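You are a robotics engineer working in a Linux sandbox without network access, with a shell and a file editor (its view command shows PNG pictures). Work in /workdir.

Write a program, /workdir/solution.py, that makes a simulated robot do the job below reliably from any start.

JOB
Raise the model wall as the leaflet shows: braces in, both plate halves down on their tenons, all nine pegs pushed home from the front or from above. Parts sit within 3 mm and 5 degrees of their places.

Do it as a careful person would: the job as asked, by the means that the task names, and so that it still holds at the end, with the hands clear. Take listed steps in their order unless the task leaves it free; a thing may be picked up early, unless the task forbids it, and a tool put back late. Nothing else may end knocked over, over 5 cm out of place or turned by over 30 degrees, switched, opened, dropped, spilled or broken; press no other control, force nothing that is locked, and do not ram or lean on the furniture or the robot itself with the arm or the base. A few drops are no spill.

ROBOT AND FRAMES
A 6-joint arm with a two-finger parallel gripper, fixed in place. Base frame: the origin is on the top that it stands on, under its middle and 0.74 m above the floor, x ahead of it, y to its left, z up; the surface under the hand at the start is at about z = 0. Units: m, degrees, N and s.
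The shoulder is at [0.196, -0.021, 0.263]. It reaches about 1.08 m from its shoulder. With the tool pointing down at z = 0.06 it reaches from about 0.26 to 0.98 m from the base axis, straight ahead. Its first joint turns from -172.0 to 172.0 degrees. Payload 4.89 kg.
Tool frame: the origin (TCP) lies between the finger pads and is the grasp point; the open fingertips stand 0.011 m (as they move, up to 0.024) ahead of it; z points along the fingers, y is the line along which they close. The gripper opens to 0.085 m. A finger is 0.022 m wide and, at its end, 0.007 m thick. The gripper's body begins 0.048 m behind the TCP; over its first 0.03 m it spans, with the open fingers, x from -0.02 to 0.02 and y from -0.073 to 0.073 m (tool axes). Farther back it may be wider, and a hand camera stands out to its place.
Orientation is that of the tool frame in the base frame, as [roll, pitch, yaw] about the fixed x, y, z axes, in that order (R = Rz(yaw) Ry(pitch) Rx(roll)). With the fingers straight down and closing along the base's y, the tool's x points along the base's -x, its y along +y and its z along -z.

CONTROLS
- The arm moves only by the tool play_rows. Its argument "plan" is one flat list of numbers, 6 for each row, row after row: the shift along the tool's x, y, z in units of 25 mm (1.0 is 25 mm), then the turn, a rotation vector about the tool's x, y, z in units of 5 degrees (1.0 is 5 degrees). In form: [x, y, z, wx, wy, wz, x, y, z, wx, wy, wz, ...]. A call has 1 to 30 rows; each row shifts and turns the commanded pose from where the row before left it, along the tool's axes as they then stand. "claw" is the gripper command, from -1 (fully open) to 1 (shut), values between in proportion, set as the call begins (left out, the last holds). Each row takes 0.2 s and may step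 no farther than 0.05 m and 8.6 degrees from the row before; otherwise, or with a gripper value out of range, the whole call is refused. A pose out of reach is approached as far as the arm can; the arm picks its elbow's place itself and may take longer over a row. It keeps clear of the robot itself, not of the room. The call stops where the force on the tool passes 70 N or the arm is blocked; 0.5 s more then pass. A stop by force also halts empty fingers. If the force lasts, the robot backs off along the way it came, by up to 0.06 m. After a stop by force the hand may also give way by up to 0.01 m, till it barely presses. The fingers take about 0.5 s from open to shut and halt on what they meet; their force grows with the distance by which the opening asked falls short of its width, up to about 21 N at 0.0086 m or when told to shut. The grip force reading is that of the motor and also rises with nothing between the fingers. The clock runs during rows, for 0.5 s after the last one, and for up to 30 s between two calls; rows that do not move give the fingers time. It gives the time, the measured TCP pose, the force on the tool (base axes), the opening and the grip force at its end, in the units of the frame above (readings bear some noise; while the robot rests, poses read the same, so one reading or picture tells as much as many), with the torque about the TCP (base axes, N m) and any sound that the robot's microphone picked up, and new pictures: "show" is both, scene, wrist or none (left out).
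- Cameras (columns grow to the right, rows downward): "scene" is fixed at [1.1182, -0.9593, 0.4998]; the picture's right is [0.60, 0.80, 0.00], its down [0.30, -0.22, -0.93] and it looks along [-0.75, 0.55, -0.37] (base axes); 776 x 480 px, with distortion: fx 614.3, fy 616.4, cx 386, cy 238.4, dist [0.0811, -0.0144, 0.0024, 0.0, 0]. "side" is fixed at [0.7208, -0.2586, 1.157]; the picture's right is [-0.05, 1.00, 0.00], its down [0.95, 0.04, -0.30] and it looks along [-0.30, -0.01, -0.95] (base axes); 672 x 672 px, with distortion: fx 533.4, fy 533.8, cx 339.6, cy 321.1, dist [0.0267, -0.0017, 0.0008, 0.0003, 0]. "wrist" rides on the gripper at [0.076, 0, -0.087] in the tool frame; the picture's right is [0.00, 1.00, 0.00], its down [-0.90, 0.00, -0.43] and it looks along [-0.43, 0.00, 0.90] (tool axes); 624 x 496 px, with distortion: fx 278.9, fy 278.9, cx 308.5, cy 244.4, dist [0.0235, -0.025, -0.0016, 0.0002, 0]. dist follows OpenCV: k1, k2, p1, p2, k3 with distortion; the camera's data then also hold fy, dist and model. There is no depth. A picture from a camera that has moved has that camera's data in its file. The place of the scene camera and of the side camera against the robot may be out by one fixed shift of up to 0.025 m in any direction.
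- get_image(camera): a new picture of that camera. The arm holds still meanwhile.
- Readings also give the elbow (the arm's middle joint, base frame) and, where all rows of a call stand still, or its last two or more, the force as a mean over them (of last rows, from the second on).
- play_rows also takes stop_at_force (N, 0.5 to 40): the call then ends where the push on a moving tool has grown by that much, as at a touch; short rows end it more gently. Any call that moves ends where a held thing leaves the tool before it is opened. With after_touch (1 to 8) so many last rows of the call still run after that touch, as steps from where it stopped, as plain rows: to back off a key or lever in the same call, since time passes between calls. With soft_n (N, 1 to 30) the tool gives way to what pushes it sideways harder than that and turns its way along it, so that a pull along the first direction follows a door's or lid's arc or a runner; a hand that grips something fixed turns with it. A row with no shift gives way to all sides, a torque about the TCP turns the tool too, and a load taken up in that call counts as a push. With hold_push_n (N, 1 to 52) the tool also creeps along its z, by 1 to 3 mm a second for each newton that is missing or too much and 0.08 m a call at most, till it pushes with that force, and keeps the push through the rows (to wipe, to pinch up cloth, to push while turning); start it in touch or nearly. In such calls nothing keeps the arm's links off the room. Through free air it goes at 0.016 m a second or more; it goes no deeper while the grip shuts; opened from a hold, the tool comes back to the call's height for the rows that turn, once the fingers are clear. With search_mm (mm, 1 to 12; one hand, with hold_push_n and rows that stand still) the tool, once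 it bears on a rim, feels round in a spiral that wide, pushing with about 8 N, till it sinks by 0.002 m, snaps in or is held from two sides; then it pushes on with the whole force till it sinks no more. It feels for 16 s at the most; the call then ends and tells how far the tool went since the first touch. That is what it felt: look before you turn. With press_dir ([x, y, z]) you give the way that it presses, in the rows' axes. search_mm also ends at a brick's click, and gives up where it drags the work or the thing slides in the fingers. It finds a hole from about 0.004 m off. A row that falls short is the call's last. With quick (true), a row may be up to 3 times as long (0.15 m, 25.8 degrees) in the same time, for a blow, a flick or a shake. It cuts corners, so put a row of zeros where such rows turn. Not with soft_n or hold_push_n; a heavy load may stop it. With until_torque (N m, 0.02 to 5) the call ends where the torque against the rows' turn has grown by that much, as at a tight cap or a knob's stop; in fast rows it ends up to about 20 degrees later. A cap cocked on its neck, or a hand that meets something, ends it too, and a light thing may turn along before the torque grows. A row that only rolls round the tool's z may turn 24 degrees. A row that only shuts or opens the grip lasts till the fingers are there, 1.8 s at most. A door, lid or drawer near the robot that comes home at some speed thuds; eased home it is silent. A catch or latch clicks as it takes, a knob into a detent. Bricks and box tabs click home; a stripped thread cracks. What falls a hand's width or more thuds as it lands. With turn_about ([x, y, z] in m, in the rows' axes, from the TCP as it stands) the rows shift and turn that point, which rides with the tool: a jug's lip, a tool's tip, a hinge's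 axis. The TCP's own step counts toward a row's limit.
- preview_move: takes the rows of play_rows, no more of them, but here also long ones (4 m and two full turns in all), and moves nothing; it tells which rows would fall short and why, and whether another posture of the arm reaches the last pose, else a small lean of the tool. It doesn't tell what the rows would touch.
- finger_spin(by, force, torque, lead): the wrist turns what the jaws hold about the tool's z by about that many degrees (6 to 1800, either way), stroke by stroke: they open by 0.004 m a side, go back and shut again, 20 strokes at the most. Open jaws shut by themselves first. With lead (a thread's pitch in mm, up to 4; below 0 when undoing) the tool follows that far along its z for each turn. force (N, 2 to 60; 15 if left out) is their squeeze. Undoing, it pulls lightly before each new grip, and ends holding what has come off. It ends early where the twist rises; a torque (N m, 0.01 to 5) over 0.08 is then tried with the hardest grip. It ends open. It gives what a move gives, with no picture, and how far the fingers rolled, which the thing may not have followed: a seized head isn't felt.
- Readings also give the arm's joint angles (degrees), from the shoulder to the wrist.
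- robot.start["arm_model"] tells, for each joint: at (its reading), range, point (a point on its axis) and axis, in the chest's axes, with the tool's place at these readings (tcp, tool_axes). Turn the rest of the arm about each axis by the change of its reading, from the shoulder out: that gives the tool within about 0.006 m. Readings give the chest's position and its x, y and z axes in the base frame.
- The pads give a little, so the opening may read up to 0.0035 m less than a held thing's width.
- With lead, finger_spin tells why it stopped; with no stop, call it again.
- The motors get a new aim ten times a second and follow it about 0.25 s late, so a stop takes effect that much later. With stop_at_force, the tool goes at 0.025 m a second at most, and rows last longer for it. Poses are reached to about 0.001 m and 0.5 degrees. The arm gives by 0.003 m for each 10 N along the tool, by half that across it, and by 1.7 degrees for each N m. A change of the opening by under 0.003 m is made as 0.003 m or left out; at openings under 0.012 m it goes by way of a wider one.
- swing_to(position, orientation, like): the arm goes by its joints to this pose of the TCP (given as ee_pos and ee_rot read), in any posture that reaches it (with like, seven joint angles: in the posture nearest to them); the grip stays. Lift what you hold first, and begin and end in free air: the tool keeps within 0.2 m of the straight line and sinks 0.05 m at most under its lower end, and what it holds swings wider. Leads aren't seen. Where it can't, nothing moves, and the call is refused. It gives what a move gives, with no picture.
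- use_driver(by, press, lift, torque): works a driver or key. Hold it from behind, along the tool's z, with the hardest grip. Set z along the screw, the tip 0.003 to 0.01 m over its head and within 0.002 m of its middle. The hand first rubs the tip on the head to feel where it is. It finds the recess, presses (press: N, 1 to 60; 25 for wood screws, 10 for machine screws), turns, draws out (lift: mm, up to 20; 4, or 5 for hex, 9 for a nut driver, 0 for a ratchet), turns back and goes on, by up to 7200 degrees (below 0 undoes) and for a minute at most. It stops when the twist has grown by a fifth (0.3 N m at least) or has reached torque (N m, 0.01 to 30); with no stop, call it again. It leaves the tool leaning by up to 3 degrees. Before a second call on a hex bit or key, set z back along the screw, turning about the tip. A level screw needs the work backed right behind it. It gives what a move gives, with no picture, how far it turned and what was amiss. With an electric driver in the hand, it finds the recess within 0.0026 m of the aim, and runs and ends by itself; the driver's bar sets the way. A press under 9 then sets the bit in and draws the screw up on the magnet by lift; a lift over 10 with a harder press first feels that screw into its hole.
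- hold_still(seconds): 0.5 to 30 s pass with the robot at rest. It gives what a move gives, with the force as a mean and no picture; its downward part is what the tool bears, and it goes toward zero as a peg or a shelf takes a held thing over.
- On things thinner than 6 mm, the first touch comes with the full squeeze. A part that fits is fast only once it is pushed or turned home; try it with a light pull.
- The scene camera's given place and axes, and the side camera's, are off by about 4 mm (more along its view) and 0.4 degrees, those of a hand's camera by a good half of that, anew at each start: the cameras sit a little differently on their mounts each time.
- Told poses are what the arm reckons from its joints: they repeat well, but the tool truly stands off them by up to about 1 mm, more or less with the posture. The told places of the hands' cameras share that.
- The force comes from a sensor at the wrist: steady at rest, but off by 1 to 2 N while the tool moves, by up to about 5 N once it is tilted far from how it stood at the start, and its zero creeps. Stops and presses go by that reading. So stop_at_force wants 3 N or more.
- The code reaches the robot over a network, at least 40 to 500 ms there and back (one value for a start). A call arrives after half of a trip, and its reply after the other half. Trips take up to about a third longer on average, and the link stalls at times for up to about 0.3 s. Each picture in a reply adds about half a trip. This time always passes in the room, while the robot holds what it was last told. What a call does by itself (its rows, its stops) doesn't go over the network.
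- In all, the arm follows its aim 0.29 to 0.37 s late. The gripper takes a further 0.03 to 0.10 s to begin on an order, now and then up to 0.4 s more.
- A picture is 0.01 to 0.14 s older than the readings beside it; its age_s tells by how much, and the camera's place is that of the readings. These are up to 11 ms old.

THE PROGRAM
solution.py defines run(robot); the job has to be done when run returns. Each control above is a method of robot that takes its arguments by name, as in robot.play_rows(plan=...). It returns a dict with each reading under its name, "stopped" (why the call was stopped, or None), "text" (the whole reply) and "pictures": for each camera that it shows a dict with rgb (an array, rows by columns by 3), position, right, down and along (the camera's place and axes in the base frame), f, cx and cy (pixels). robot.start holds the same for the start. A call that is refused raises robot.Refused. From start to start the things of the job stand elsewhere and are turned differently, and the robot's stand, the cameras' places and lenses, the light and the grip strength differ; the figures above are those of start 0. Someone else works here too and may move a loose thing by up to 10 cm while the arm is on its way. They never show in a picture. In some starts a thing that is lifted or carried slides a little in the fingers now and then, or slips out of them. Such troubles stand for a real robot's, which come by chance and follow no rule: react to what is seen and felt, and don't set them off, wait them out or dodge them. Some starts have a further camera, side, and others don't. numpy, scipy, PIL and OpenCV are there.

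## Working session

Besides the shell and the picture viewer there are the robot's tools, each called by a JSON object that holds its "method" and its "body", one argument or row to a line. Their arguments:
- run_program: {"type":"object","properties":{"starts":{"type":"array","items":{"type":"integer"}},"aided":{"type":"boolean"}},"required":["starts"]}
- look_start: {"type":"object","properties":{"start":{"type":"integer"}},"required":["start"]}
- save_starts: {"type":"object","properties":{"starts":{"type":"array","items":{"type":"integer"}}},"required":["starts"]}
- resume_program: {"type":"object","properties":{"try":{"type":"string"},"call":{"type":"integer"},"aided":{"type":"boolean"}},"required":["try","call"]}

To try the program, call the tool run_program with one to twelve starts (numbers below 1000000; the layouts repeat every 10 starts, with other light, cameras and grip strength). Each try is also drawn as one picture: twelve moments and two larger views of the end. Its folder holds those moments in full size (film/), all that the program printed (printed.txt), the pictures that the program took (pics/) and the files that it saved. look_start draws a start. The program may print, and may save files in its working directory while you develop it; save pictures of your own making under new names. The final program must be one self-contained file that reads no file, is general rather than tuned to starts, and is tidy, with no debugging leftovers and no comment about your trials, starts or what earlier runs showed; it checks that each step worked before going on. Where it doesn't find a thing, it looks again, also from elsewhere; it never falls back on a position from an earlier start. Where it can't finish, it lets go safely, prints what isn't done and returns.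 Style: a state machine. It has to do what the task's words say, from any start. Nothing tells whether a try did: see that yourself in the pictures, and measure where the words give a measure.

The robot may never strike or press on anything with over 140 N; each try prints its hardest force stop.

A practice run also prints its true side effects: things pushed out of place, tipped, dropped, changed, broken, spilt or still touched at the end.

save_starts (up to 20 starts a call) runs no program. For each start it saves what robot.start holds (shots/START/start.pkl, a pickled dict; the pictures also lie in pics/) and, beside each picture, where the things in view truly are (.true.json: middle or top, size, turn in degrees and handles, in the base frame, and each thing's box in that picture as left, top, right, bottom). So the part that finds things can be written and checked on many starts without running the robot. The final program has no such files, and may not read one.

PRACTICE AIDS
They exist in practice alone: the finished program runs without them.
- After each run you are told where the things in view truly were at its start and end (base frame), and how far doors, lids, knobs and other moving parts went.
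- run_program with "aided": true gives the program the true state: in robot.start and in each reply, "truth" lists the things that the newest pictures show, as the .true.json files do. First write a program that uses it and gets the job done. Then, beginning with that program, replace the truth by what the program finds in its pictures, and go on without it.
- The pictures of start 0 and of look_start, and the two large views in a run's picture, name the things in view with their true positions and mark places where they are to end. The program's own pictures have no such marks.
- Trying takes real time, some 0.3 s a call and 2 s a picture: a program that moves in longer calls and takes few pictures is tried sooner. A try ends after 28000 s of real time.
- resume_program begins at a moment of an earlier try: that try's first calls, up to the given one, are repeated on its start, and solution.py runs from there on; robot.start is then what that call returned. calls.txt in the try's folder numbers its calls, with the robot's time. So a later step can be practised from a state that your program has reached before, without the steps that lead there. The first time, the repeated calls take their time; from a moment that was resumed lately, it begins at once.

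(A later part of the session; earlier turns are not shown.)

{"method": "run_program", "body": {
  "starts": [101,104,105,107],
  "aided": true
}}

```text
start 101: the program ran to its end; ended at 2032 s after 1165 calls; force stops 0; side effects: none; picture: runs/036_start101/film.png
truly, at the start (base frame, m): model post middle [0.527, -0.424, 0.02], turned 91.0 degrees; model post middle [0.439, -0.399, 0.02], turned 83.0 degrees; model post middle [0.544, -0.187, 0.02], turned 86.0 degrees; knee brace middle [0.422, -0.207, 0.009], turned 101.0 degrees; knee brace middle [0.433, -0.062, 0.009], turned 116.0 degrees; knee brace middle [0.539, 0.041, 0.009], turned 80.0 degrees; knee brace middle [0.428, 0.138, 0.009], turned 97.0 degrees; lower plate half middle [0.323, -0.602, 0.024], turned 171.0 degrees; upper plate half middle [0.394, -0.71, 0.024], turned 178.0 degrees; headed peg middle [0.31, 0.12, 0.037], turned 65.0 degrees; headed peg middle [0.274, 0.137, 0.037], turned 65.0 degrees; headed peg middle [0.237, 0.154, 0.037], turned 65.0 degrees; headed peg middle [0.327, 0.156, 0.037], turned 65.0 degrees; headed peg middle [0.29, 0.173, 0.037], turned 65.0 degrees; headed peg middle [0.254, 0.19, 0.037], turned 65.0 degrees; headed peg middle [0.344, 0.192, 0.037], turned 65.0 degrees
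truly, at the end (base frame, m): model post middle [0.32, -0.26, 0.114], turned 90.0 degrees; model post middle [0.32, -0.475, 0.114], turned -90.0 degrees; model post middle [0.32, -0.025, 0.114], turned -91.0 degrees; knee brace middle [0.32, -0.307, 0.161], turned -90.0 degrees; knee brace middle [0.32, -0.072, 0.161], turned -90.0 degrees; knee brace middle [0.32, -0.428, 0.161], turned -90.0 degrees; knee brace middle [0.319, -0.212, 0.161], turned -90.0 degrees; lower plate half middle [0.319, -0.358, 0.212], turned 90.0 degrees; upper plate half middle [0.32, -0.151, 0.212], turned 90.0 degrees; headed peg middle [0.33, -0.025, 0.198], turned 92.0 degrees; headed peg middle [0.329, -0.179, 0.198], turned -90.0 degrees; headed peg middle [0.329, -0.105, 0.198], turned -80.0 degrees; headed peg middle [0.329, -0.394, 0.198], turned 88.0 degrees; headed peg middle [0.329, -0.34, 0.198], turned -78.0 degrees; headed peg middle [0.328, -0.259, 0.198], turned -90.0 degrees; headed peg middle [0.32, -0.294, 0.223], turned -180.0 degrees
Setback in lift: the part slipped out of the fingers
##   [the right post] call 27, 2 s and 43 mm into the state, tool [-151 -206   77]
Setback in approach: the part has been moved
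##   [the right post] call 37, 18 s and 76 mm into the state, tool [-122 -204   77]
Setback in present: FAULT
##   [brace 3] call 201, 4 s and 51 mm into the state, tool [ 77 -17 162]
## FAULT re-set brace 3
Setback in draw_out: FAULT
##   [brace 3] call 282, 6 s and 55 mm into the state, tool [ 76 -68 162]
Setback in back_out: FAULT
##   [brace 3] call 364, 2 s and 8 mm into the state, tool [ 72 -17 159]
Setback in set_down: leant on something
##   [brace 3] call 395, 42 s and 339 mm into the state, tool [ 397 -100   63]
## FAULT tenon of brace 4
Setback in check: FAULT
##   [brace 4] call 501, 0 s and 0 mm into the state, tool [184 -67 164]
Setback in carry: FAULT
##   [peg 1] call 561, 5 s and 530 mm into the state, tool [-35   1 346]
Setback in carry: the part slipped out of the fingers
##   [peg 7] call 905, 7 s and 244 mm into the state, tool [ 237 -148  265]
The wall is raised and pegged.
## 1165 calls, 2616 s real, 150 s cpu, 2032 s robot

start 104: the program ran to its end; ended at 1821 s after 1084 calls; force stops 0; side effects: none; picture: runs/036_start104/film.png
truly, at the start (base frame, m): model post middle [0.678, 0.052, 0.02], turned 139.0 degrees; model post middle [0.598, 0.002, 0.02], turned 138.0 degrees; model post middle [0.527, 0.225, 0.02], turned 155.0 degrees; knee brace middle [0.458, 0.126, 0.009], turned 133.0 degrees; knee brace middle [0.332, 0.29, 0.009], turned 152.0 degrees; knee brace middle [0.362, 0.365, 0.009], turned 129.0 degrees; knee brace middle [0.218, 0.462, 0.009], turned 98.0 degrees; lower plate half middle [0.687, -0.157, 0.024], turned 43.0 degrees; upper plate half middle [0.736, -0.27, 0.024], turned -150.0 degrees; headed peg middle [0.156, 0.322, 0.037], turned 107.0 degrees; headed peg middle [0.118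, 0.31, 0.037], turned 107.0 degrees; headed peg middle [0.08, 0.298, 0.037], turned 107.0 degrees; headed peg middle [0.144, 0.36, 0.037], turned 107.0 degrees; headed peg middle [0.106, 0.348, 0.037], turned 107.0 degrees; headed peg middle [0.068, 0.336, 0.037], turned 107.0 degrees; headed peg middle [0.132, 0.399, 0.037], turned 107.0 degrees
truly, at the end (base frame, m): model post middle [0.41, 0.042, 0.114], turned -45.0 degrees; model post middle [0.562, -0.11, 0.114], turned -45.0 degrees; model post middle [0.244, 0.208, 0.114], turned 135.0 degrees; knee brace middle [0.277, 0.175, 0.161], turned -46.0 degrees; knee brace middle [0.376, 0.075, 0.161], turned -45.0 degrees; knee brace middle [0.529, -0.077, 0.161], turned -45.0 degrees; knee brace middle [0.443, 0.009, 0.161], turned -45.0 degrees; lower plate half middle [0.479, -0.028, 0.212], turned 135.0 degrees; upper plate half middle [0.333, 0.118, 0.212], turned 135.0 degrees; headed peg middle [0.359, 0.105, 0.198], turned 135.0 degrees; headed peg middle [0.307, 0.157, 0.198], turned 135.0 degrees; headed peg middle [0.25, 0.214, 0.198], turned -45.0 degrees; headed peg middle [0.512, -0.046, 0.198], turned 135.0 degrees; headed peg middle [0.473, -0.008, 0.198], turned 135.0 degrees; headed peg middle [0.416, 0.048, 0.198], turned 135.0 degrees; headed peg middle [0.433, 0.018, 0.223], turned -165.0 degrees
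Setback in carry: FAULT
##   [the left post] call 60, 7 s and 146 mm into the state, tool [-203    0  179]
## FAULT tenon of brace 1
Setback in draw_out: FAULT
##   [brace 2] call 317, 6 s and 52 mm into the state, tool [-76 -67 162]
Setback in approach: the part has been moved
##   [brace 2] call 357, 8 s and 88 mm into the state, tool [-100 -205   87]
## FAULT re-set brace 2
Setback in back_out: FAULT
##   [brace 2] call 409, 2 s and 8 mm into the state, tool [-77 -16 163]
Setback in check: FAULT
##   [peg 2] call 644, 0 s and 0 mm into the state, tool [ 34   0 314]
Setback in present: FAULT
##   [peg 7] call 833, 2 s and 16 mm into the state, tool [  80 -116  199]
The wall is raised and pegged.
## 1084 calls, 2335 s real, 111 s cpu, 1821 s robot

start 105: the program ran to its end; ended at 1898 s after 1143 calls; force stops 0; side effects: none; picture: runs/036_start105/film.png
truly, at the start (base frame, m): model post middle [0.609, 0.162, 0.02], turned 134.0 degrees; model post middle [0.546, 0.054, 0.02], turned 121.0 degrees; model post middle [0.456, 0.326, 0.02], turned 132.0 degrees; knee brace middle [0.437, 0.221, 0.009], turned -54.0 degrees; knee brace middle [0.323, 0.322, 0.009], turned 127.0 degrees; knee brace middle [0.313, 0.477, 0.009], turned 145.0 degrees; knee brace middle [0.143, 0.457, 0.009], turned 150.0 degrees; lower plate half middle [0.606, -0.138, 0.024], turned -134.0 degrees; upper plate half middle [0.699, -0.221, 0.024], turned 52.0 degrees; headed peg middle [0.083, 0.339, 0.037], turned 146.0 degrees; headed peg middle [0.06, 0.306, 0.037], turned 146.0 degrees; headed peg middle [0.038, 0.272, 0.037], turned 146.0 degrees; headed peg middle [0.05, 0.361, 0.037], turned 146.0 degrees; headed peg middle [0.027, 0.328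, 0.037], turned 146.0 degrees; headed peg middle [0.005, 0.295, 0.037], turned 146.0 degrees; headed peg middle [0.016, 0.384, 0.037], turned 146.0 degrees
truly, at the end (base frame, m): model post middle [0.173, 0.279, 0.114], turned -46.0 degrees; model post middle [0.491, -0.039, 0.114], turned -45.0 degrees; model post middle [0.339, 0.113, 0.114], turned -45.0 degrees; knee brace middle [0.206, 0.246, 0.161], turned -45.0 degrees; knee brace middle [0.305, 0.146, 0.161], turned -45.0 degrees; knee brace middle [0.458, -0.006, 0.161], turned -45.0 degrees; knee brace middle [0.372, 0.079, 0.161], turned -45.0 degrees; lower plate half middle [0.408, 0.043, 0.212], turned 135.0 degrees; upper plate half middle [0.262, 0.19, 0.212], turned 135.0 degrees; headed peg middle [0.44, 0.024, 0.198], turned -45.0 degrees; headed peg middle [0.289, 0.176, 0.198], turned -45.0 degrees; headed peg middle [0.179, 0.286, 0.198], turned -45.0 degrees; headed peg middle [0.315, 0.137, 0.223], turned -135.0 degrees; headed peg middle [0.402, 0.062, 0.198], turned -41.0 degrees; headed peg middle [0.237, 0.229, 0.198], turned -41.0 degrees; headed peg middle [0.363, 0.089, 0.223], turned -134.0 degrees
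Setback in present: FAULT
##   [the right post] call 100, 3 s and 26 mm into the state, tool [248   1 156]
## FAULT re-set brace 4
Setback in draw_out: FAULT
##   [brace 4] call 321, 5 s and 54 mm into the state, tool [159 -67 162]
Setback in present: FAULT
##   [peg 1] call 487, 2 s and 16 mm into the state, tool [-33   0 332]
Setback in carry: FAULT
##   [peg 2] call 584, 10 s and 404 mm into the state, tool [ 36   2 345]
Setback in check: FAULT
##   [peg 4] call 761, 0 s and 0 mm into the state, tool [-134  -93  201]
The wall is raised and pegged.
## 1143 calls, 2476 s real, 138 s cpu, 1898 s robot

start 107: the program ran to its end; ended at 3652 s after 1780 calls; force stops 0; side effects: none; picture: runs/036_start107/film.png
truly, at the start (base frame, m): model post middle [0.523, -0.41, 0.02], turned 91.0 degrees; model post middle [0.442, -0.391, 0.02], turned 98.0 degrees; model post middle [0.542, -0.195, 0.02], turned 86.0 degrees; knee brace middle [0.43, -0.219, 0.009], turned 137.0 degrees; knee brace middle [0.457, -0.075, 0.009], turned 79.0 degrees; knee brace middle [0.533, 0.003, 0.009], turned 84.0 degrees; knee brace middle [0.462, 0.172, 0.009], turned 120.0 degrees; lower plate half middle [0.353, -0.587, 0.024], turned -6.0 degrees; upper plate half middle [0.406, -0.74, 0.024], turned 178.0 degrees; headed peg middle [0.297, 0.126, 0.037], turned 95.0 degrees; headed peg middle [0.257, 0.122, 0.037], turned 95.0 degrees; headed peg middle [0.217, 0.119, 0.037], turned 95.0 degrees; headed peg middle [0.293, 0.166, 0.037], turned 95.0 degrees; headed peg middle [0.253, 0.162, 0.037], turned 95.0 degrees; headed peg middle [0.214, 0.159, 0.037], turned 95.0 degrees; headed peg middle [0.29, 0.205, 0.037], turned 95.0 degrees
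truly, at the end (base frame, m): model post middle [0.32, -0.26, 0.114], turned 90.0 degrees; model post middle [0.32, -0.025, 0.114], turned 90.0 degrees; model post middle [0.32, -0.475, 0.114], turned -90.0 degrees; knee brace middle [0.32, -0.072, 0.161], turned -90.0 degrees; knee brace middle [0.319, -0.213, 0.161], turned -90.0 degrees; knee brace middle [0.319, -0.307, 0.161], turned -90.0 degrees; knee brace middle [0.32, -0.428, 0.161], turned -90.0 degrees; lower plate half middle [0.319, -0.359, 0.212], turned 90.0 degrees; upper plate half middle [0.319, -0.151, 0.212], turned 90.0 degrees; headed peg middle [0.33, -0.395, 0.198], turned -90.0 degrees; headed peg middle [0.329, -0.179, 0.198], turned -91.0 degrees; headed peg middle [0.33, -0.024, 0.198], turned -90.0 degrees; headed peg middle [0.32, -0.226, 0.223], turned 57.0 degrees; headed peg middle [0.328, -0.341, 0.198], turned -90.0 degrees; headed peg middle [0.329, -0.105, 0.198], turned -83.0 degrees; headed peg middle [0.319, -0.294, 0.223], turned -179.0 degrees
## FAULT re-set the right post
Setback in check: FAULT
##   [the right post] call 123, 0 s and 0 mm into the state, tool [185   1 163]
Setback in present: FAULT
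##   [brace 1] call 220, 4 s and 50 mm into the state, tool [-144  -18  158]
Setback in draw_out: FAULT
##   [brace 2] call 361, 6 s and 53 mm into the state, tool [-76 -66 161]
## FAULT re-set brace 2
Setback in check: FAULT
##   [brace 2] call 442, 0 s and 0 mm into the state, tool [-51 -69 159]
## FAULT re-set brace 3
Setback in present: FAULT
##   [brace 3] call 487, 4 s and 53 mm into the state, tool [ 76 -15 162]
## FAULT re-set brace 4
## FAULT tenon of brace 2
Setback in shove: no part for the upper plate half can be taken
##   [the upper plate half] call 765, 0 s and 0 mm into the state, tool [533 109 200]
Setback in shove: no part for the upper plate half can be taken
##   [the upper plate half] call 813, 0 s and 0 mm into the state, tool [565 197 177]
Setback in shove: no part for the upper plate half can be taken
##   [the upper plate half] call 858, 0 s and 0 mm into the state, tool [539 231 170]
Setback in shove: no part for the upper plate half can be taken
##   [the upper plate half] call 902, 0 s and 0 mm into the state, tool [572 182 178]
Setback in shove: no part for the upper plate half can be taken
##   [the upper plate half] call 1007, 0 s and 0 mm into the state, tool [-492   91  203]
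Setback in shove: no part for the upper plate half can be taken
##   [the upper plate half] call 1051, 0 s and 0 mm into the state, tool [462 133 205]
Setback in shove: no part for the upper plate half can be taken
##   [the upper plate half] call 1099, 0 s and 0 mm into the state, tool [543 210 180]
Setback in shove: no part for the upper plate half can be taken
##   [the upper plate half] call 1147, 0 s and 0 mm into the state, tool [461 123 205]
Setback in shove: no part for the upper plate half can be taken
##   [the upper plate half] call 1196, 0 s and 0 mm into the state, tool [539 231 171]
## FAULT tenon of brace 4
The wall is raised and pegged.
## 1780 calls, 4067 s real, 677 s cpu, 3651 s robot
```

```bash
cd /workdir; grep -n "leant on something" -B28 -A25 runs/036_start101/trace.txt | cut -c1-420 | head -120
```

```text
296-    job brace 3 [ 398 -103    9    0    0    7] cost 2.3  0s
297-approach [brace 3] call 346 t 666
298-    fit brace v[77] [ 0.3  0.4  0.8 -0.1  0.   0.1] s0.91 n257 
299-grasp [brace 3] call 349 t 675
300-    width 21.6
301-lift [brace 3] call 351 t 681
302-    fit brace held v[78] [ 0.2  0.5 -2.   0.9 -0.   0.1] s0.89 n182 
303-carry [brace 3] call 353 t 684
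304-    fit brace held v[79] [ 0.1 -0.  -0.2  0.5  0.   0. ] s0.88 n183 
305-    fit wall v[79] [-0.1 -0.2  0.4  0.2  0.1  0.1] s0.83 n724 
306-    fit post v[79] [ 0.   0.1  0.  -0.2 -0.1  0.1] s0.89 n191 [ 0.   0.2  0.  -0.2 -0.1  0.1]
307-present [brace 3] call 356 t 694
308-    fit brace held v[80] [ 0.  -0.  -0.1  0.1  0.  -0. ] s0.87 n183 
309-    fit wall v[79, 80] [-0.1 -0.3  0.4  0.1  0.1  0. ] s0.76 n1200 
310-    fit post v[79, 80] [ 0.1  0.6  0.2 -0.1 -0.1  0. ] s0.82 n337 [ 0.   0.6  0.2 -0.1 -0.1  0. ]
311-insert [brace 3] call 357 t 698
312-    feed 27.4 | 6.9:2,0,0 8.2:7,0,2
313-    fit brace held v[81] [-0.2 -0.   0.1 -0.5  0.3 -0.4] s0.86 n135 
314-    lacking 13.9
315-back_out [brace 3] call 363 t 704
316-    fit brace held v[82] [ 0.1  0.  -0.1 -0.   0.1  0.1] s0.87 n185 
317-    fit wall v[79, 82] [-0.1  0.   0.3  0.2  0.1 -0. ] s0.75 n1088 
318-    fit post v[79, 82] [-0.   0.7  0.5 -0.  -0.1 -0.1] s0.80 n332 [ 0.   0.7  0.5  0.  -0.1 -0.1]
319-Setback in back_out: FAULT
320-##   [brace 3] call 364, 2 s and 8 mm into the state, tool [ 72 -17 159]
321-    lacking 12.1
322-recover [brace 3] call 364 t 707
323-set_down [brace 3] call 366 t 712
324:    feed 60.0 | 34.9:-1,1,0 54.3:1,1,-2 leant on something
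325:Setback in set_down: leant on something
326-##   [brace 3] call 395, 42 s and 339 mm into the state, tool [ 397 -100   63]
327-recover [brace 3] call 395 t 754
328-search [brace 3] call 396 t 755
329-    fit block v[83] [ 0.5  0.4  0.1  0.2 -0.1 -0.1] s0.88 n991 
330-    find brace v[83] ['[ 397 -103    9    0    0    6] s0.97'] others [49.8 49.6 47.7 47.2] 2s
331-    find brace v[84, 85] ['[ 397 -103   10    0    0    6] s0.97'] others [44.3 41.8 41.1 38.2] 2s
332-choose [brace 3] call 402 t 765
333-    job brace 3 [ 397 -103   10    0    0    6] cost 2.0  0s
334-approach [brace 3] call 402 t 765
335-    fit brace v[86] [-0.3 -0.2  0.3  0.   0.1 -0. ] s0.90 n260 
336-grasp [brace 3] call 405 t 774
337-    width 21.3
338-lift [brace 3] call 407 t 780
339-    fit brace held v[87] [-0.1  0.2 -1.2 -0.6 -0.   0.1] s0.82 n194 
340-carry [brace 3] call 409 t 783
341-    fit brace held v[88] [ 0.1 -0.  -0.1 -0.2  0.1  0. ] s0.76 n194 
342-    fit wall v[88] [ 0.3 -0.4  0.2  0.3 -0.   0. ] s0.69 n941 
343-    fit post v[88] [-0.1  0.  -0.1 -0.4 -0.2  0. ] s0.85 n221 [-0.2  0.2 -0.1 -0.4 -0.2  0. ]
344-present [brace 3] call 411 t 790
345-    fit brace held v[89] [-0.1 -0.1  0.2 -0.2 -0.2  0. ] s0.68 n191 
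346-    fit brace held v[89] [-0.1 -0.1  0.1 -0.  -0.1  0.1] s0.70 n192 
347-    fit brace held v[89] [-0.2 -0.1  0.7 -0.4 -0.7 -0. ] s0.72 n189 
348-    fit wall v[88, 89] [-0.3 -0.1  0.   0.2  0.1  0.1] s0.63 n1546 
349-    fit post v[88, 89] [ 0.   0.4 -0.  -0.1 -0.1 -0.1] s0.82 n372 [ 0.   0.5  0.  -0.1 -0.1 -0.1]
350-insert [brace 3] call 412 t 794
```

```bash
cd /workdir; grep -n "no part for" -B8 -A14 runs/036_start107/trace.txt | grep -v "    fit" | cut -c1-220 | head -90; grep -n "job the upper" runs/036_start107/trace.txt; ls runs/036_start107/state*
```

```text
656-    find upper v[187] [] others [0. 0. 0. 0.] 2s
658-    find upper v[188] [] others [40.  34.4 28.4 28.4] 3s
659-    find upper v[189] [] others [28.3 26.9 20.2 10.3] 2s
661-    find upper v[190] [] others [0. 0. 0. 0.] 2s
662-choose [the upper plate half] call 765 t 1534
663-shove [the upper plate half] call 765 t 1534
664:Setback in shove: no part for the upper plate half can be taken
665-##   [the upper plate half] call 765, 0 s and 0 mm into the state, tool [533 109 200]
666-recover [the upper plate half] call 765 t 1534
667-inspect [the upper plate half] call 766 t 1537
--
694-    find upper v[210] [] others [27.7 26.8 25.5 24.1] 3s
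695-    find upper v[211] [] others [29.3 24.6 22.2 21.9] 3s
697-    find upper v[212] [] others [0. 0. 0. 0.] 2s
699-    find upper v[213] [] others [0. 0. 0. 0.] 1s
700-choose [brace 3] call 813 t 1662
701-shove [the upper plate half] call 813 t 1662
702:Setback in shove: no part for the upper plate half can be taken
703-##   [the upper plate half] call 813, 0 s and 0 mm into the state, tool [565 197 177]
704-recover [the upper plate half] call 813 t 1662
705-inspect [the upper plate half] call 814 t 1665
--
730-    find upper v[231] [] others [33.4 31.2 28.8 28.8] 3s
731-    find upper v[232] [] others [31.  24.2 22.7 22. ] 3s
733-    find upper v[233] [] others [28.4 26.  20.9 20.9] 3s
735-    find upper v[234] [] others [0. 0. 0. 0.] 1s
736-choose [brace 3] call 858 t 1785
737-shove [the upper plate half] call 858 t 1785
738:Setback in shove: no part for the upper plate half can be taken
739-##   [the upper plate half] call 858, 0 s and 0 mm into the state, tool [539 231 170]
740-recover [the upper plate half] call 858 t 1785
741-inspect [the upper plate half] call 859 t 1788
--
766-    find upper v[252] [] others [32.  31.8 31.5 29.1] 3s
767-    find upper v[253] [] others [36.9 31.4 31.2 31. ] 3s
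769-    find upper v[254] [] others [39.4 39.4 22.7 19.5] 3s
771-    find upper v[255] [] others [0. 0. 0. 0.] 1s
772-choose [brace 3] call 902 t 1898
773-shove [the upper plate half] call 902 t 1898
774:Setback in shove: no part for the upper plate half can be taken
775-##   [the upper plate half] call 902, 0 s and 0 mm into the state, tool [572 182 178]
776-recover [the upper plate half] call 902 t 1898
777-inspect [the upper plate half] call 903 t 1901
--
820-    find upper v[284] ['[-289  126   49 -179    0    6] s0.50'] others [35.6 27.7 26.8 26.2] 2s
821-    find upper v[285, 286] [] others [33.9 23.9 21.6 20.8] 3s
822-    find upper v[287] [] others [0. 0. 0. 0.] 2s
823-    find upper v[288] [] others [41.4 41.  32.9 31.9] 2s
824-    find upper v[289] [] others [0. 0. 0. 0.] 2s
825-    find upper v[290] [] others [0. 0. 0. 0.] 2s
826-choose [the upper plate half] call 1007 t 2146
827-shove [the upper plate half] call 1007 t 2146
828:Setback in shove: no part for the upper plate half can be taken
829-##   [the upper plate half] call 1007, 0 s and 0 mm into the state, tool [-492   91  203]
830-recover [the upper plate half] call 1007 t 2146
831-inspect [the upper plate half] call 1008 t 2149
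--
858-    find upper v[308] [] others [28.1 27.4 25.5 22.1] 3s
859-    find upper v[309] [] others [36.  33.  32.6 31.9] 3s
861-    find upper v[310] [] others [37.2 36.7 32.5 32. ] 3s
863-    find upper v[311] [] others [0. 0. 0. 0.] 2s
864-choose [brace 3] call 1051 t 2258
865-shove [the upper plate half] call 1051 t 2258
866:Setback in shove: no part for the upper plate half can be taken
867-##   [the upper plate half] call 1051, 0 s and 0 mm into the state, tool [462 133 205]
868-recover [the upper plate half] call 1051 t 2258
869-inspect [the upper plate half] call 1052 t 2261
--
896-    find upper v[329, 330] [] others [48.3 42.8 39.8 34.8] 4s
898-    find upper v[331] ['[291 111  48 180   0 180] s0.53'] others [37.8 35.2 32.7 26. ] 3s
899-    find upper v[332, 333] [] others [46.6 42.1 36.5 34.6] 3s
901-    find upper v[334] [] others [0. 0. 0. 0.] 1s
902-choose [brace 3] call 1099 t 2389
903-shove [the upper plate half] call 1099 t 2389
904:Setback in shove: no part for the upper plate half can be taken
905-##   [the upper plate half] call 1099, 0 s and 0 mm into the state, tool [543 210 180]
906-recover [the upper plate half] call 1099 t 2389
907-inspect [the upper plate half] call 1100 t 2393
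--
934-    find upper v[354] [] others [23.9 22.9 22.3 20.8] 3s
935-    find upper v[355] [] others [38.2 37.2 34.9 33.9] 3s
937-    find upper v[356] [] others [34.5 31.3 27.9 27. ] 3s
939-    find upper v[357] [] others [0. 0. 0. 0.] 2s
940-choose [brace 3] call 1147 t 2517
941-shove [the upper plate half] call 1147 t 2517
942:Setback in shove: no part for the upper plate half can be taken
943-##   [the upper plate half] call 1147, 0 s and 0 mm into the state, tool [461 123 205]
944-recover [the upper plate half] call 1147 t 2517
945-inspect [the upper plate half] call 1148 t 2520
--
634:    job the upper plate half [-476   23   51 -180    0  -92] cost 0.1 berth [-208 -220   44 -122    0    0] 0s
797:    job the upper plate half [  11 -198   22  -90    0  179] cost 1.4 berth [  92 -213   11  -32    0    0] 2s
1007:    job the upper plate half [  92 -223    2    0    0    1] cost 0.2  0s
1046:    job the upper plate half [  92 -223    2    0    0    1] cost 0.2  0s
runs/036_start107/state0021.pkl
runs/036_start107/state0058.pkl
runs/036_start107/state0093.pkl
runs/036_start107/state0129.pkl
runs/036_start107/state0141.pkl
runs/036_start107/state0178.pkl
runs/036_start107/state0209.pkl
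runs/036_start107/state0253.pkl
runs/036_start107/state0292.pkl
runs/036_start107/state0323.pkl
runs/036_start107/state0353.pkl
runs/036_start107/state0392.pkl
runs/036_start107/state0410.pkl
runs/036_start107/state0449.pkl
runs/036_start107/state0476.pkl
runs/036_start107/state0525.pkl
runs/036_start107/state0531.pkl
runs/036_start107/state0566.pkl
runs/036_start107/state0593.pkl
runs/036_start107/state0626.pkl
runs/036_start107/state0630.pkl
runs/036_start107/state0660.pkl
runs/036_start107/state0694.pkl
runs/036_start107/state0731.pkl
runs/036_start107/state0765.pkl
runs/036_start107/state0772.pkl
runs/036_start107/state0813.pkl
runs/036_start107/state0820.pkl
runs/036_start107/state0858.pkl
runs/036_start107/state0865.pkl
runs/036_start107/state0902.pkl
runs/036_start107/state0909.pkl
runs/036_start107/state0925.pkl
runs/036_start107/state0963.pkl
runs/036_start107/state1007.pkl
runs/036_start107/state1014.pkl
runs/036_start107/state1051.pkl
runs/036_start107/state1058.pkl
runs/036_start107/state1099.pkl
runs/036_start107/state1106.pkl
runs/036_start107/state1147.pkl
runs/036_start107/state1154.pkl
runs/036_start107/state1196.pkl
runs/036_start107/state1203.pkl
runs/036_start107/state1231.pkl
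runs/036_start107/state1235.pkl
runs/036_start107/state1262.pkl
runs/036_start107/state1297.pkl
runs/036_start107/state1305.pkl
runs/036_start107/state1345.pkl
runs/036_start107/state1384.pkl
runs/036_start107/state1423.pkl
runs/036_start107/state1467.pkl
runs/036_start107/state1509.pkl
runs/036_start107/state1552.pkl
runs/036_start107/state1593.pkl
runs/036_start107/state1638.pkl
runs/036_start107/state1680.pkl
runs/036_start107/state1698.pkl
runs/036_start107/state1713.pkl
runs/036_start107/state1728.pkl
runs/036_start107/state1746.pkl
runs/036_start107/state1760.pkl
runs/036_start107/state1778.pkl
runs/036_start107/state1780.pkl
```

```bash
cd /workdir; sed -n 1,40p runs/036_start107/trace.txt | cut -c1-250; echo ...; sed -n 610,662p runs/036_start107/trace.txt | cut -c1-220; echo ...;  sed -n 790,826p runs/036_start107/trace.txt | cut -c1-220;  echo ...; sed -n 945,1010p runs/036_start107/trace.txt | grep -v "    fit" | cut -c1-220
```

```text
survey [the left post] call 0 t 0
    find sill v[0] ['[ 313 -258    0    2    0   90] s0.96'] others [89.5 59.6 58.2 56.6] 2s
    find block v[6, 7, 8, 9] ['[423  67   1   0   0   5] s0.98'] others [98.4 98.4 98.2 33.9] 1s
    find post v[6, 7, 8, 9] ['[-200 -131   21  -57   89  -49] s0.89', '[-219 -204   21  -82   90  -81] s0.91', '[  -4 -218   21  -82   89  -85] s0.92'] others [60.8 60.7 57.3 57. ] 2s
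    find brace v[6, 7, 8, 9] ['[ 430 -137    9    0    0   30] s0.94', '[ 186 -132    9    0    0  -11] s0.93', '[  37 -106   10    0    0   47] s0.94', '[ 264 -207   10    0    0   -6] s0.92'] others [56.3 49.2 49.  48.5] 1s
    find lower v[6, 7, 8, 9] ['[-337 -132    1    0    0  -96] s0.85'] others [33.9 29.2 27.3 25.7] 2s
    find upper v[6, 7, 8, 9] [] others [] 1s
    fit peg v[6, 7, 8, 9] [ 0.1  0.4 -0.6 -0.1  0.1 -0. ] s0.83 n190 
    fit peg v[6, 7, 8, 9] [ 0.3  0.4 -1.  -0.   0.1 -0.1] s0.91 n219 
    fit peg v[6, 7, 8, 9] [ 0.   0.5 -1.  -0.   0.1  0.1] s0.86 n219 
    fit peg v[6, 7, 8, 9] [ 0.2  0.5 -1.   0.   0.3 -0.1] s0.88 n189 
    fit peg v[6, 7, 8, 9] [ 0.   0.4 -0.6  0.   0.1  0.1] s0.86 n219 
    fit peg v[6, 7, 8, 9] [-0.   0.6 -1.  -0.1  0.1 -0.1] s0.89 n219 
    fit peg v[6, 7, 8, 9] [ 0.2  0.6 -1.1 -0.   0.3 -0. ] s0.90 n189 
    fit peg v[6, 7, 8, 9] [-0.1  0.5 -0.8 -0.2  0.   0.1] s0.82 n219 
    fit peg v[6, 7, 8, 9] [-0.1  0.6 -1.  -0.   0.  -0.1] s0.83 n219 
search [the left post] call 21 t 42
    fit block v[10] [-0.2  0.5 -0.2  0.1  0.   0.1] s0.88 n1327 
    fit post v[12] [-0.4 -0.7  2.7 -0.1  0.1 -0.2] s0.88 n406 
    fit post v[12] [-0.3 -0.4  1.   0.1 -0.2 -0.2] s0.90 n417 
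    fit post v[11] [-0.6  0.2  2.1  0.  -0.1 -0. ] s0.89 n488 
    fit brace v[10] [ 0.1  0.5 -0.3  0.1 -0.   0. ] s0.96 n233 
    fit brace v[11] [ 0.1  0.6 -0.  -0.  -0.   0.1] s0.95 n241 
    fit brace v[11] [-0.   0.1  0.6  0.   0.   0. ] s0.93 n255 
    fit brace v[10] [-0.9  1.6  1.5 -0.  -0.   0.1] s0.91 n283 
    fit lower v[13] [ 0.5 -0.3  0.8  0.3 -0.2 -0.1] s0.82 n503 
    find upper v[10, 11, 12, 13] [] others [0. 0. 0. 0.] 5s
    find upper v[14] ['[-483 -195    0    0    0   88] s0.89'] others [63.3 63.1 41.8 38.3] 3s
    find upper v[15, 16] [] others [0. 0. 0. 0.] 4s
    fit post v[17] [ 0.7  0.3 -1.7 -0.2  0.   0.1] s0.97 n318 
    fit post v[17] [ 0.5  0.2 -0.1 -0.3  0.1 -0. ] s0.99 n234 
    fit lower v[17] [-0.6  0.6 -0.9 -0.2 -0.3  0.3] s0.94 n370 
    find upper v[17] [] others [32.4 27.7 25.9 25.6] 3s
    fit post v[18] [-0.4  0.5 -1.3  0.2  0.2  0. ] s0.81 n365 
    fit post v[18] [-0.   0.9 -0.4  0.6 -0.1  0.3] s0.90 n346 
    fit post v[18] [ 0.6 -0.3 -0.4  0.   0.3  0. ] s0.92 n327 
    fit brace v[18] [-0.  -0.  -0.5 -0.1 -0.  -0. ] s0.95 n250 
    find upper v[18] [] others [0. 0. 0. 0.] 4s
    fit post v[19] [-0.1  0.5 -1.5  0.1  0.1  0. ] s0.94 n365 
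    fit brace v[19] [-0.1  0.  -0.6  0.   0.1 -0.3] s0.91 n259 
...
    fit post v[162, 163] [-0.2  0.4  0.   0.1  0.1  0. ] s0.85 n716 [-0.2  0.4  0.   0.1  0.1  0. ]
approach [the lower plate half] call 664 t 1306
    fit lower v[164] [-0.2 -1.   0.3  0.   0.  -0.3] s0.98 n314 
grasp [the lower plate half] call 668 t 1317
    width 44.0
lift [the lower plate half] call 670 t 1323
    fit lower held v[165] [0.1 0.3 1.1 0.2 0.3 0.1] s0.95 n157 
carry [the lower plate half] call 672 t 1327
    fit lower held v[166] [-0.2  0.2 -0.4  0.  -0.4 -0.1] s0.85 n154 
    fit wall v[166] [ 0.   0.1 -0.5 -0.  -0.1 -0.1] s0.79 n757 
present [the lower plate half] call 674 t 1333
    fit lower held v[167] [ 0.1 -0.1 -0.3  0.5  0.2  0.1] s0.90 n155 
    fit wall v[166, 167] [ 0.   0.1 -0.6 -0.  -0.  -0.1] s0.80 n756 
insert [the lower plate half] call 675 t 1338
    feed 30.3 | 23.2:1,0,6 23.2:3,0,12
    fit lower held v[168] [-0.1 -0.2 -1.3 -1.2 -0.3 -0.1] s0.86 n152 
    lacking 2.4
release [the lower plate half] call 688 t 1353
    lacking 2.4
check [the lower plate half] call 692 t 1359
    fit wall v[170] [-0.4  0.  -0.6  0.  -0.2  0. ] s0.80 n1024 
    fit lower v[170] [ 0.6  0.7 -1.8  0.2  0.2  0.2] s0.90 n645 [ 0.6  0.7 -0.3  0.2  0.2  0.2]
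    lacking 0.4
choose [the lower plate half] call 694 t 1364
    job the upper plate half [-476   23   51 -180    0  -92] cost 0.1 berth [-208 -220   44 -122    0    0] 0s
approach [the upper plate half] call 694 t 1364
    fit upper v[171] [-0.5 -0.3 -2.1  0.   0.1 -0.1] s0.62 n308 
grasp [the upper plate half] call 697 t 1373
    width 44.0
lift [the upper plate half] call 699 t 1379
    fit upper held v[172] [ 0.   0.4  1.   0.   0.  -0.2] s0.95 n123 
set_down [the upper plate half] call 701 t 1383
    feed 60.0 | 58.5:0,1,2 58.7:0,1,6
search [the upper plate half] call 731 t 1424
    find upper v[174] [] others [0. 0. 0. 0.] 2s
    fit block v[175] [ 0.1  0.4 -0.4  0.1  0.1 -0.1] s0.87 n1328 
    find upper v[175, 176, 177, 178] [] others [40.8 29.8 22.5  0. ] 5s
    find upper v[179] [] others [0. 0. 0. 0.] 2s
    find upper v[180] [] others [0. 0. 0. 0.] 2s
    find upper v[181] [] others [40.6 27.5  0.   0. ] 2s
    find upper v[182] [] others [30.7 27.6 27.5 27.3] 3s
    find upper v[183] ['[-272  256   22   90    0    1] s0.50'] others [39.  36.1 29.2 27.8] 3s
    find upper v[184] [] others [39.9 37.1 34.4 34.4] 3s
    find upper v[185] [] others [0. 0. 0. 0.] 2s
    fit block v[186] [-1.   0.5 -0.6 -0.2  0.3  0.1] s0.95 n1365 
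    find upper v[186] [] others [0. 0. 0. 0.] 2s
    find upper v[187] [] others [0. 0. 0. 0.] 2s
    fit block v[188] [ 1.   0.5 -0.1  0.2 -0.5 -0.1] s0.94 n1423 
    find upper v[188] [] others [40.  34.4 28.4 28.4] 3s
    find upper v[189] [] others [28.3 26.9 20.2 10.3] 2s
    fit block v[190] [-0.4 -0.8 -0.3 -0.1 -0.1  0. ] s0.89 n1456 
    find upper v[190] [] others [0. 0. 0. 0.] 2s
choose [the upper plate half] call 765 t 1534
...
search [brace 3] call 909 t 1914
    fit block v[259] [0.1 0.3 1.4 0.3 0.2 0.1] s0.87 n1328 
    find upper v[259, 260, 261, 262] [] others [0. 0. 0. 0.] 5s
    find upper v[263] [] others [0. 0. 0. 0.] 2s
    find upper v[264] ['[   9 -198   22  -90    0  179] s1.00'] others [54.6 45.8 44.2 41.1] 3s
    find upper v[265, 266] ['[  11 -198   22  -90    0  179] s0.91'] others [45.  44.2 43.1 41.2] 3s
choose [brace 3] call 925 t 1949
    job the upper plate half [  11 -198   22  -90    0  179] cost 1.4 berth [  92 -213   11  -32    0    0] 2s
approach [the upper plate half] call 925 t 1949
    fit upper v[267] [-0.3 -0.3 -0.4  0.2 -0.3 -0.1] s0.98 n323 
grasp [the upper plate half] call 928 t 1962
    width 48.0
lift [the upper plate half] call 930 t 1968
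    fit upper held v[268] [0.  0.2 0.2 0.3 0.3 0.3] s0.97 n146 
set_down [the upper plate half] call 932 t 1972
    feed 60.0 | 17.0:1,1,0 19.7:0,0,0 59.9:1,0,0
search [the upper plate half] call 963 t 2020
    find upper v[270] [] others [0. 0. 0. 0.] 2s
    fit block v[271] [-0.   0.4 -0.   0.2  0.  -0. ] s0.87 n1328 
    find upper v[271, 272, 273, 274] [] others [30.5 28.6  0.   0. ] 4s
    find upper v[275] [] others [30.9 30.7  0.   0. ] 2s
    find upper v[276] ['[  91 -222    1    0    0    1] s0.81'] others [49.6 45.5 41.6 40.6] 3s
    find upper v[277, 278] [] others [0. 0. 0. 0.] 3s
    find upper v[279] [] others [24.9 21.8 20.7 18.9] 2s
    find upper v[280] [] others [39.6 29.9 27.8 24.8] 2s
    fit block v[281] [-0.  -0.4 -0.3 -0.3  0.2  0.1] s0.84 n905 
    find upper v[281] [] others [42.1 36.6 36.3 30.4] 3s
    find upper v[282] [] others [29.4 28.2 27.8 27.6] 3s
    fit block v[283] [-0.  -0.1 -0.7 -0.1 -0.4 -0.3] s0.92 n1401 
    find upper v[283] [] others [0. 0. 0. 0.] 1s
    find upper v[284] ['[-289  126   49 -179    0    6] s0.50'] others [35.6 27.7 26.8 26.2] 2s
    find upper v[285, 286] [] others [33.9 23.9 21.6 20.8] 3s
    find upper v[287] [] others [0. 0. 0. 0.] 2s
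    find upper v[288] [] others [41.4 41.  32.9 31.9] 2s
    find upper v[289] [] others [0. 0. 0. 0.] 2s
    find upper v[290] [] others [0. 0. 0. 0.] 2s
choose [the upper plate half] call 1007 t 2146
...
inspect [the upper plate half] call 1148 t 2520
    lacking 0.1
search [brace 3] call 1154 t 2532
    find upper v[361, 362, 363, 364] ['[  93 -249   17  -87    0    1] s0.50'] others [25.8  0.   0.   0. ] 5s
    find upper v[365, 366] [] others [0. 0. 0. 0.] 3s
    find upper v[367] [] others [28.5 26.3 23.2  0. ] 2s
    find upper v[368] [] others [0. 0. 0. 0.] 2s
    find upper v[369] [] others [0. 0. 0. 0.] 3s
    find upper v[370] ['[  91 -222    1    0    0    0] s0.87'] others [57.7 48.3 47.4 41.1] 3s
    find upper v[371, 372] [] others [0. 0. 0. 0.] 3s
    find upper v[373] [] others [0. 0. 0. 0.] 3s
    find upper v[374] [] others [22.  21.6 20.7 20. ] 3s
    find upper v[375] [] others [0. 0. 0. 0.] 2s
    find upper v[376] ['[-532  181   -1    0    0    1] s0.62'] others [42.7 42.  26.6  0. ] 3s
    find upper v[377] [] others [44.2 28.5 24.8 23.7] 3s
    find upper v[378] [] others [0. 0. 0. 0.] 2s
    find upper v[379] [] others [28.8 24.8 20.7 19. ] 3s
    find upper v[380] [] others [0. 0. 0. 0.] 1s
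choose [brace 3] call 1196 t 2653
shove [the upper plate half] call 1196 t 2653
Setback in shove: no part for the upper plate half can be taken
##   [the upper plate half] call 1196, 0 s and 0 mm into the state, tool [539 231 171]
recover [the upper plate half] call 1196 t 2653
inspect [the upper plate half] call 1197 t 2656
    lacking 0.0
search [brace 3] call 1203 t 2669
    find upper v[384, 385, 386, 387] ['[  93 -249   19  -88    0    1] s0.49'] others [30.1  0.   0.   0. ] 5s
    find upper v[388, 389] [] others [0. 0. 0. 0.] 3s
    find upper v[390] ['[-552 -199   22  -90    0   90] s0.53'] others [40.2 40.  37.  31.7] 3s
    find upper v[391, 392] [] others [0. 0. 0. 0.] 3s
    find upper v[393] [] others [0. 0. 0. 0.] 2s
    find upper v[394] [] others [0. 0. 0. 0.] 2s
    find upper v[395] ['[  91 -223    0    0    0    0] s0.83'] others [59.7 51.5 50.1 49. ] 2s
    find upper v[396, 397] ['[  92 -223    2    0    0    1] s0.85'] others [64.4 63.4 52.1 51.6] 3s
choose [brace 3] call 1231 t 2737
    job the upper plate half [  92 -223    2    0    0    1] cost 0.2  0s
sight_tenons [the upper plate half] call 1231 t 2737
```

```bash
cd /workdir; cat src/45_finder.py; cat dev/views.py; grep -n "BENCH\b" src/*.py | head; grep -n "39[45]" runs/036_start101/calls.txt | head
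```

```text
# ---------------------------------------------------------------- finding things on the bench

# For each shape, the sides that it can lie on.
UNDERSIDES = {SILL: [-EZ], BLOCK: [-EZ], POST: [EX, EY], BRACE: [-EZ, EY, -EY],
              LOWER: [-EZ, EZ, EY, -EY], UPPER: [-EZ, EZ, EY, -EY], PEG: [unit(EX - 0.085 * EZ)]}


def resting(shape, underside):
    """The pose of a shape that lies on this side over the origin."""
    T = pose(rotation=axes(-underside, np.roll(underside, 1)).T)
    return moved(T, -np.append(apply(T, shape.centre)[:2], apply(T, shape.corners)[:, 2].min()))


def nearest_side(shape, down):
    """The side to lie on that is nearest to a direction in the shape's frame."""
    sides = [turn(EZ, a)[:3, :3] @ UNDERSIDES[PEG][0] for a in range(0, 360, 45)] if shape is PEG else np.vstack([np.eye(3), -np.eye(3)])
    return max(sides, key=lambda side: side @ down)


def flat(thing):
    """The pose that a thing comes to if it is lowered onto the bare bench."""
    down = thing.pose[:3, :3] @ nearest_side(thing.shape, -thing.pose[2, :3])
    T = about(thing.centre, np.cross(down, -EZ), np.arccos(np.clip(-down[2], -1, 1)) / DEG) @ thing.pose
    return moved(T, -Thing(thing.shape, T).lowest * EZ)


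def propped(thing, others):
    """The pose that a thing comes to if it is lowered onto the others."""
    T = thing.pose
    for _ in range(6):
        points, centre = apply(T, thing.shape.outline), apply(T, thing.shape.centre)
        ground = np.max([other.heights(points) for other in others], axis=0)
        rise = np.column_stack([np.ones(len(points)), points[:, :2] - centre[:2]])
        up, a, b = linprog((1, 0, 0), -rise, points[:, 2] - ground, bounds=[(None, None), (-0.12, 0.12), (-0.12, 0.12)]).x
        T = moved(about(centre, (b, -a, 0), np.arctan(np.hypot(a, b)) / DEG) @ T, up * EZ)
    return T


def overlap(a, b, share=0.2):
    """Whether two things would take up the same room."""
    def sunk(a, b):
        return (b.shape.depth(apply(inverse(b.pose) @ a.pose, a.shape.core)) < 0).mean()

    return not (a.held or b.held) and max(sunk(a, b), sunk(b, a)) > share


def log_colours(view):
    """The camera flattens highlights; this undoes that."""
    return np.log(-np.log(1 - (cv2.GaussianBlur(view.image, (0, 0), 0.7) + 8) / 275))


class Finder:
    """Searches a patch of the bench for wood of a given outline, then tries the edges there."""

    def __init__(self, views, known, frame, extent, cell=3 * MM):
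        self.views, self.known, self.beds, self.frame, self.cell = views, [], [], frame, cell
        x0, x1, y0, y1 = extent
        self.grid = np.stack(np.meshgrid(np.arange(x0, x1, cell), np.arange(y0, y1, cell), [0.0]), -1)[:, :, 0]
        tones = [np.dstack([colour[..., :2].mean(2) - colour[..., 2], colour.mean(2)]) for colour in map(log_colours, views)]
        bare = np.concatenate([layer[np.isfinite(layer[..., 0])] for layer in self.layers(self.masked(tones, known), 0.0)] + [[(0, 0)]])
        grey, light = np.percentile(bare[:, 0], 40), np.percentile(bare[:, 1], 65)
        # Wood is yellower than the grey bench, or else lighter.
        self.maps = [np.clip((t[..., 0] - grey + 0.3 * np.maximum(t[..., 1] - light, 0) - 0.19) / 0.13, -1, 1).astype(np.float32) for t in tones]
        self.pass_over(known)

    def masked(self, maps, things):
        """The maps without what these things or the hand cover."""
        maps = [values.copy() for values in maps]
        for view, values in zip(self.views, maps):
            values[view.without([apply(thing.at(view.tool), solid) for thing in things for solid in thing.shape.solids]) == 0] = np.nan
        return maps

    def pass_over(self, things):
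        self.known += things
        self.maps = self.masked(self.maps, things)

    def layers(self, maps, height):
        """What each view shows over the patch at this height."""
        points = apply(self.frame, self.grid + height * EZ)
        for view, values in zip(self.views, maps):
            pixels = view.project(points)
            pixels[apply(inverse(view.eye), points)[..., 2] < 0.03] = 0
            for bed in self.beds:
                back = inverse(bed.pose)
                pixels[bed.shape.hides(apply(back, points.reshape(-1, 3)), apply(back, view.eye[:3, 3])).reshape(points.shape[:2])] = 0
            yield lookup(values, pixels)

    def matches(self, shape, underside):
        """Scores and poses where the shape's cross-section fits what all views show to be wood."""
        rest = resting(shape, underside)
        top = apply(rest, shape.corners)[:, 2].max()
        height = top * {SILL: 0.2, LOWER: 0.45, PEG: 0.4}.get(shape, 0.7)
        wood = np.nan_to_num(np.fmin.reduce(list(self.layers(self.maps, height)))).astype(np.float32)
        half = int((shape.radius + 0.012) / self.cell) + 1
        across = np.arange(-half, half + 1) * self.cell
        outside = shape.depth(apply(inverse(rest), np.stack(np.meshgrid(across, across, [height]), -1)[:, :, 0]))
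        inner, band = outside <= 0, (outside > 2 * MM) & (outside < 10 * MM)
        kernel = (0.55 * inner / inner.sum() - 0.45 * band / band.sum()).astype(np.float32)
        yaws = np.arange(0, 360, 3 if shape.radius > 0.14 else 6)
        scores = np.array([cv2.filter2D(wood, -1, cv2.warpAffine(kernel, cv2.getRotationMatrix2D((half, half), -float(yaw), 1),
                                                                kernel.shape), borderType=cv2.BORDER_CONSTANT) for yaw in yaws])
        found, gap = [], int(max(0.015, 0.3 * shape.radius) / self.cell)
        while len(found) < 14 and scores.max() > 0.15:
            k, row, column = np.unravel_index(scores.argmax(), scores.shape)
            found.append((scores.max(), self.frame @ pose(self.grid[row, column]) @ turn(EZ, yaws[k]) @ rest))
            scores[np.abs((yaws - yaws[k] + 180) % 360 - 180) < 25, max(row - gap, 0):row + gap, max(column - gap, 0):column + gap] = 0
        return found

    def wooden(self, thing):
        """Whether the views show enough of the thing's place, and wood there."""
        solids = thing.shape.solids
        points = apply(thing.pose, np.vstack([np.linspace(s.mean(0), s.mean(0) + 0.7 * (s - s.mean(0)), 4).reshape(-1, 3) for s in solids]))
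        values = np.array([np.where(view.sees(points, self.known), lookup(values, view.project(points)), np.nan)
                           for view, values in zip(self.views, self.maps)])
        return np.isfinite(values).any(0).mean() > 0.25 and np.nanmean(values) > 0

    def fit(self, shape, T, tilt=0.3):
        thing = Thing(shape, T)
        guess = Guess([thing], pose(thing.centre), (4, 4, 1.5 + tilt / 2, tilt, tilt, min(6, 0.2 / shape.radius)))
        views = sorted(self.views, key=lambda view: -view.worth(thing))[:3]
        scan(guess, views, self.known, farthest=1.2)
        refine([guess], views, self.known, farthest=1.2, play=1.5 * MM)
        sound = guess.samples > 30 and self.wooden(thing) and not any(overlap(thing, other, 0.1) for other in self.known)
        return guess.support * sound, thing

    def fits(self, shape, T, fallen):
        """The fits for a match: lying flat and, if it may have fallen there, on what it would touch."""
        thing = Thing(shape, T)
        if not any(overlap(thing, other) for other in self.known):
            yield self.fit(shape, T, tilt=2 if shape is PEG else 0.3)
        low = [other for other in self.known if not other.held and other.centre[2] < 0.07]
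        thing.pose = propped(thing, low) if fallen else T
        distance, degrees = apart(T, thing.pose)
        if (distance > 2 * MM or degrees > 4) and not any(overlap(thing, other) for other in self.known):
            yield self.fit(shape, thing.pose, tilt=4)

    def find(self, shape, count=1, fallen=False, least=0.66):
        """Up to count things of this shape, the clearest first; fallen ones may lie on any side."""
        matches = [m for side in UNDERSIDES[shape][:None if fallen else 1] for m in self.matches(shape, side)]
        fits = ((support, score, thing) for score, T in sorted(matches, key=lambda match: -match[0])
                for support, thing in self.fits(shape, T, fallen))
        found = []
        for support, _, thing in sorted(itertools.islice(fits, (20 if fallen else 6) + 2 * count), key=lambda fit: -fit[0] - 0.3 * fit[1]):
            if support > least and len(found) < count and not any(overlap(thing, other) for other in found):
                found.append(thing)
        return found


class PegFinder(Finder):
    """A peg can lie wholly on the sill or the block, where it only shows by being darker and redder."""

    def __init__(self, views, known, frame, extent):
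        super().__init__(views, known, frame, extent, 1.5 * MM)
        points = apply(frame, self.grid).reshape(-1, 3)
        self.grid[..., 2] = np.max([bed.heights(points) for bed in self.beds], axis=0).reshape(self.grid.shape[:2])

    def pass_over(self, things):
        self.known += things
        self.beds += [thing for thing in things if thing.shape in (SILL, BLOCK)]
        for values, colour in zip(self.maps, map(log_colours, self.views)):
            ruddy = colour[..., 0] - colour[..., 1] - 0.25 * colour.mean(2)
            standing_out = cv2.morphologyEx(ruddy, cv2.MORPH_TOPHAT, cv2.getStructuringElement(cv2.MORPH_ELLIPSE, (27, 27)))
            np.minimum(values, np.clip((standing_out - 0.17) / 0.1, -1, 1), out=values)
        self.maps = self.masked(self.maps, [thing for thing in things if thing not in self.beds])
from util import *
# python3 dev/views.py RUN n n n ...
run=sys.argv[1]; ims=[]
for n in sys.argv[2:]:
    d=pickle.load(open(f'/workdir/runs/{run}/view{int(n):03d}.pkl','rb')); im=np.ascontiguousarray(d['picture']['rgb'][:400,62:562,::-1])
    cv2.putText(im,n,(5,20),0,0.7,(0,255,255),2); ims.append(im)
while len(ims)%3: ims.append(ims[0]*0)
cv2.imwrite('/workdir/v/a.png',np.vstack([np.hstack(ims[i:i+3]) for i in range(0,len(ims),3)]))
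src/60_room.py:7:BENCH = (-0.6, 0.6, -0.3, 0.3)  # From left to right and from front to back, in the wall's frame.
src/60_room.py:12:    return min((points[..., :2] - BENCH[::2]).min(), (BENCH[1::2] - points[..., :2]).min())
src/80_bench.py:123:        finder = Finder(far, self.room.things, self.sill.pose, BENCH)
src/80_bench.py:176:        extent = np.clip(np.repeat(point[:2], 2) + reach * np.array([-1, 1, -1, 1]), np.repeat(BENCH[::2], 2), np.repeat(BENCH[1::2], 2))
src/80_bench.py:194:            spot = np.clip(apply(inverse(self.wall), spot), (BENCH[0], BENCH[2], 0), (BENCH[1], BENCH[3], 0))
186:186 394.0 s get_image
187:187 395.3 s play_rows
394:394 752.2 s play_rows
395:395 753.7 s play_rows
```

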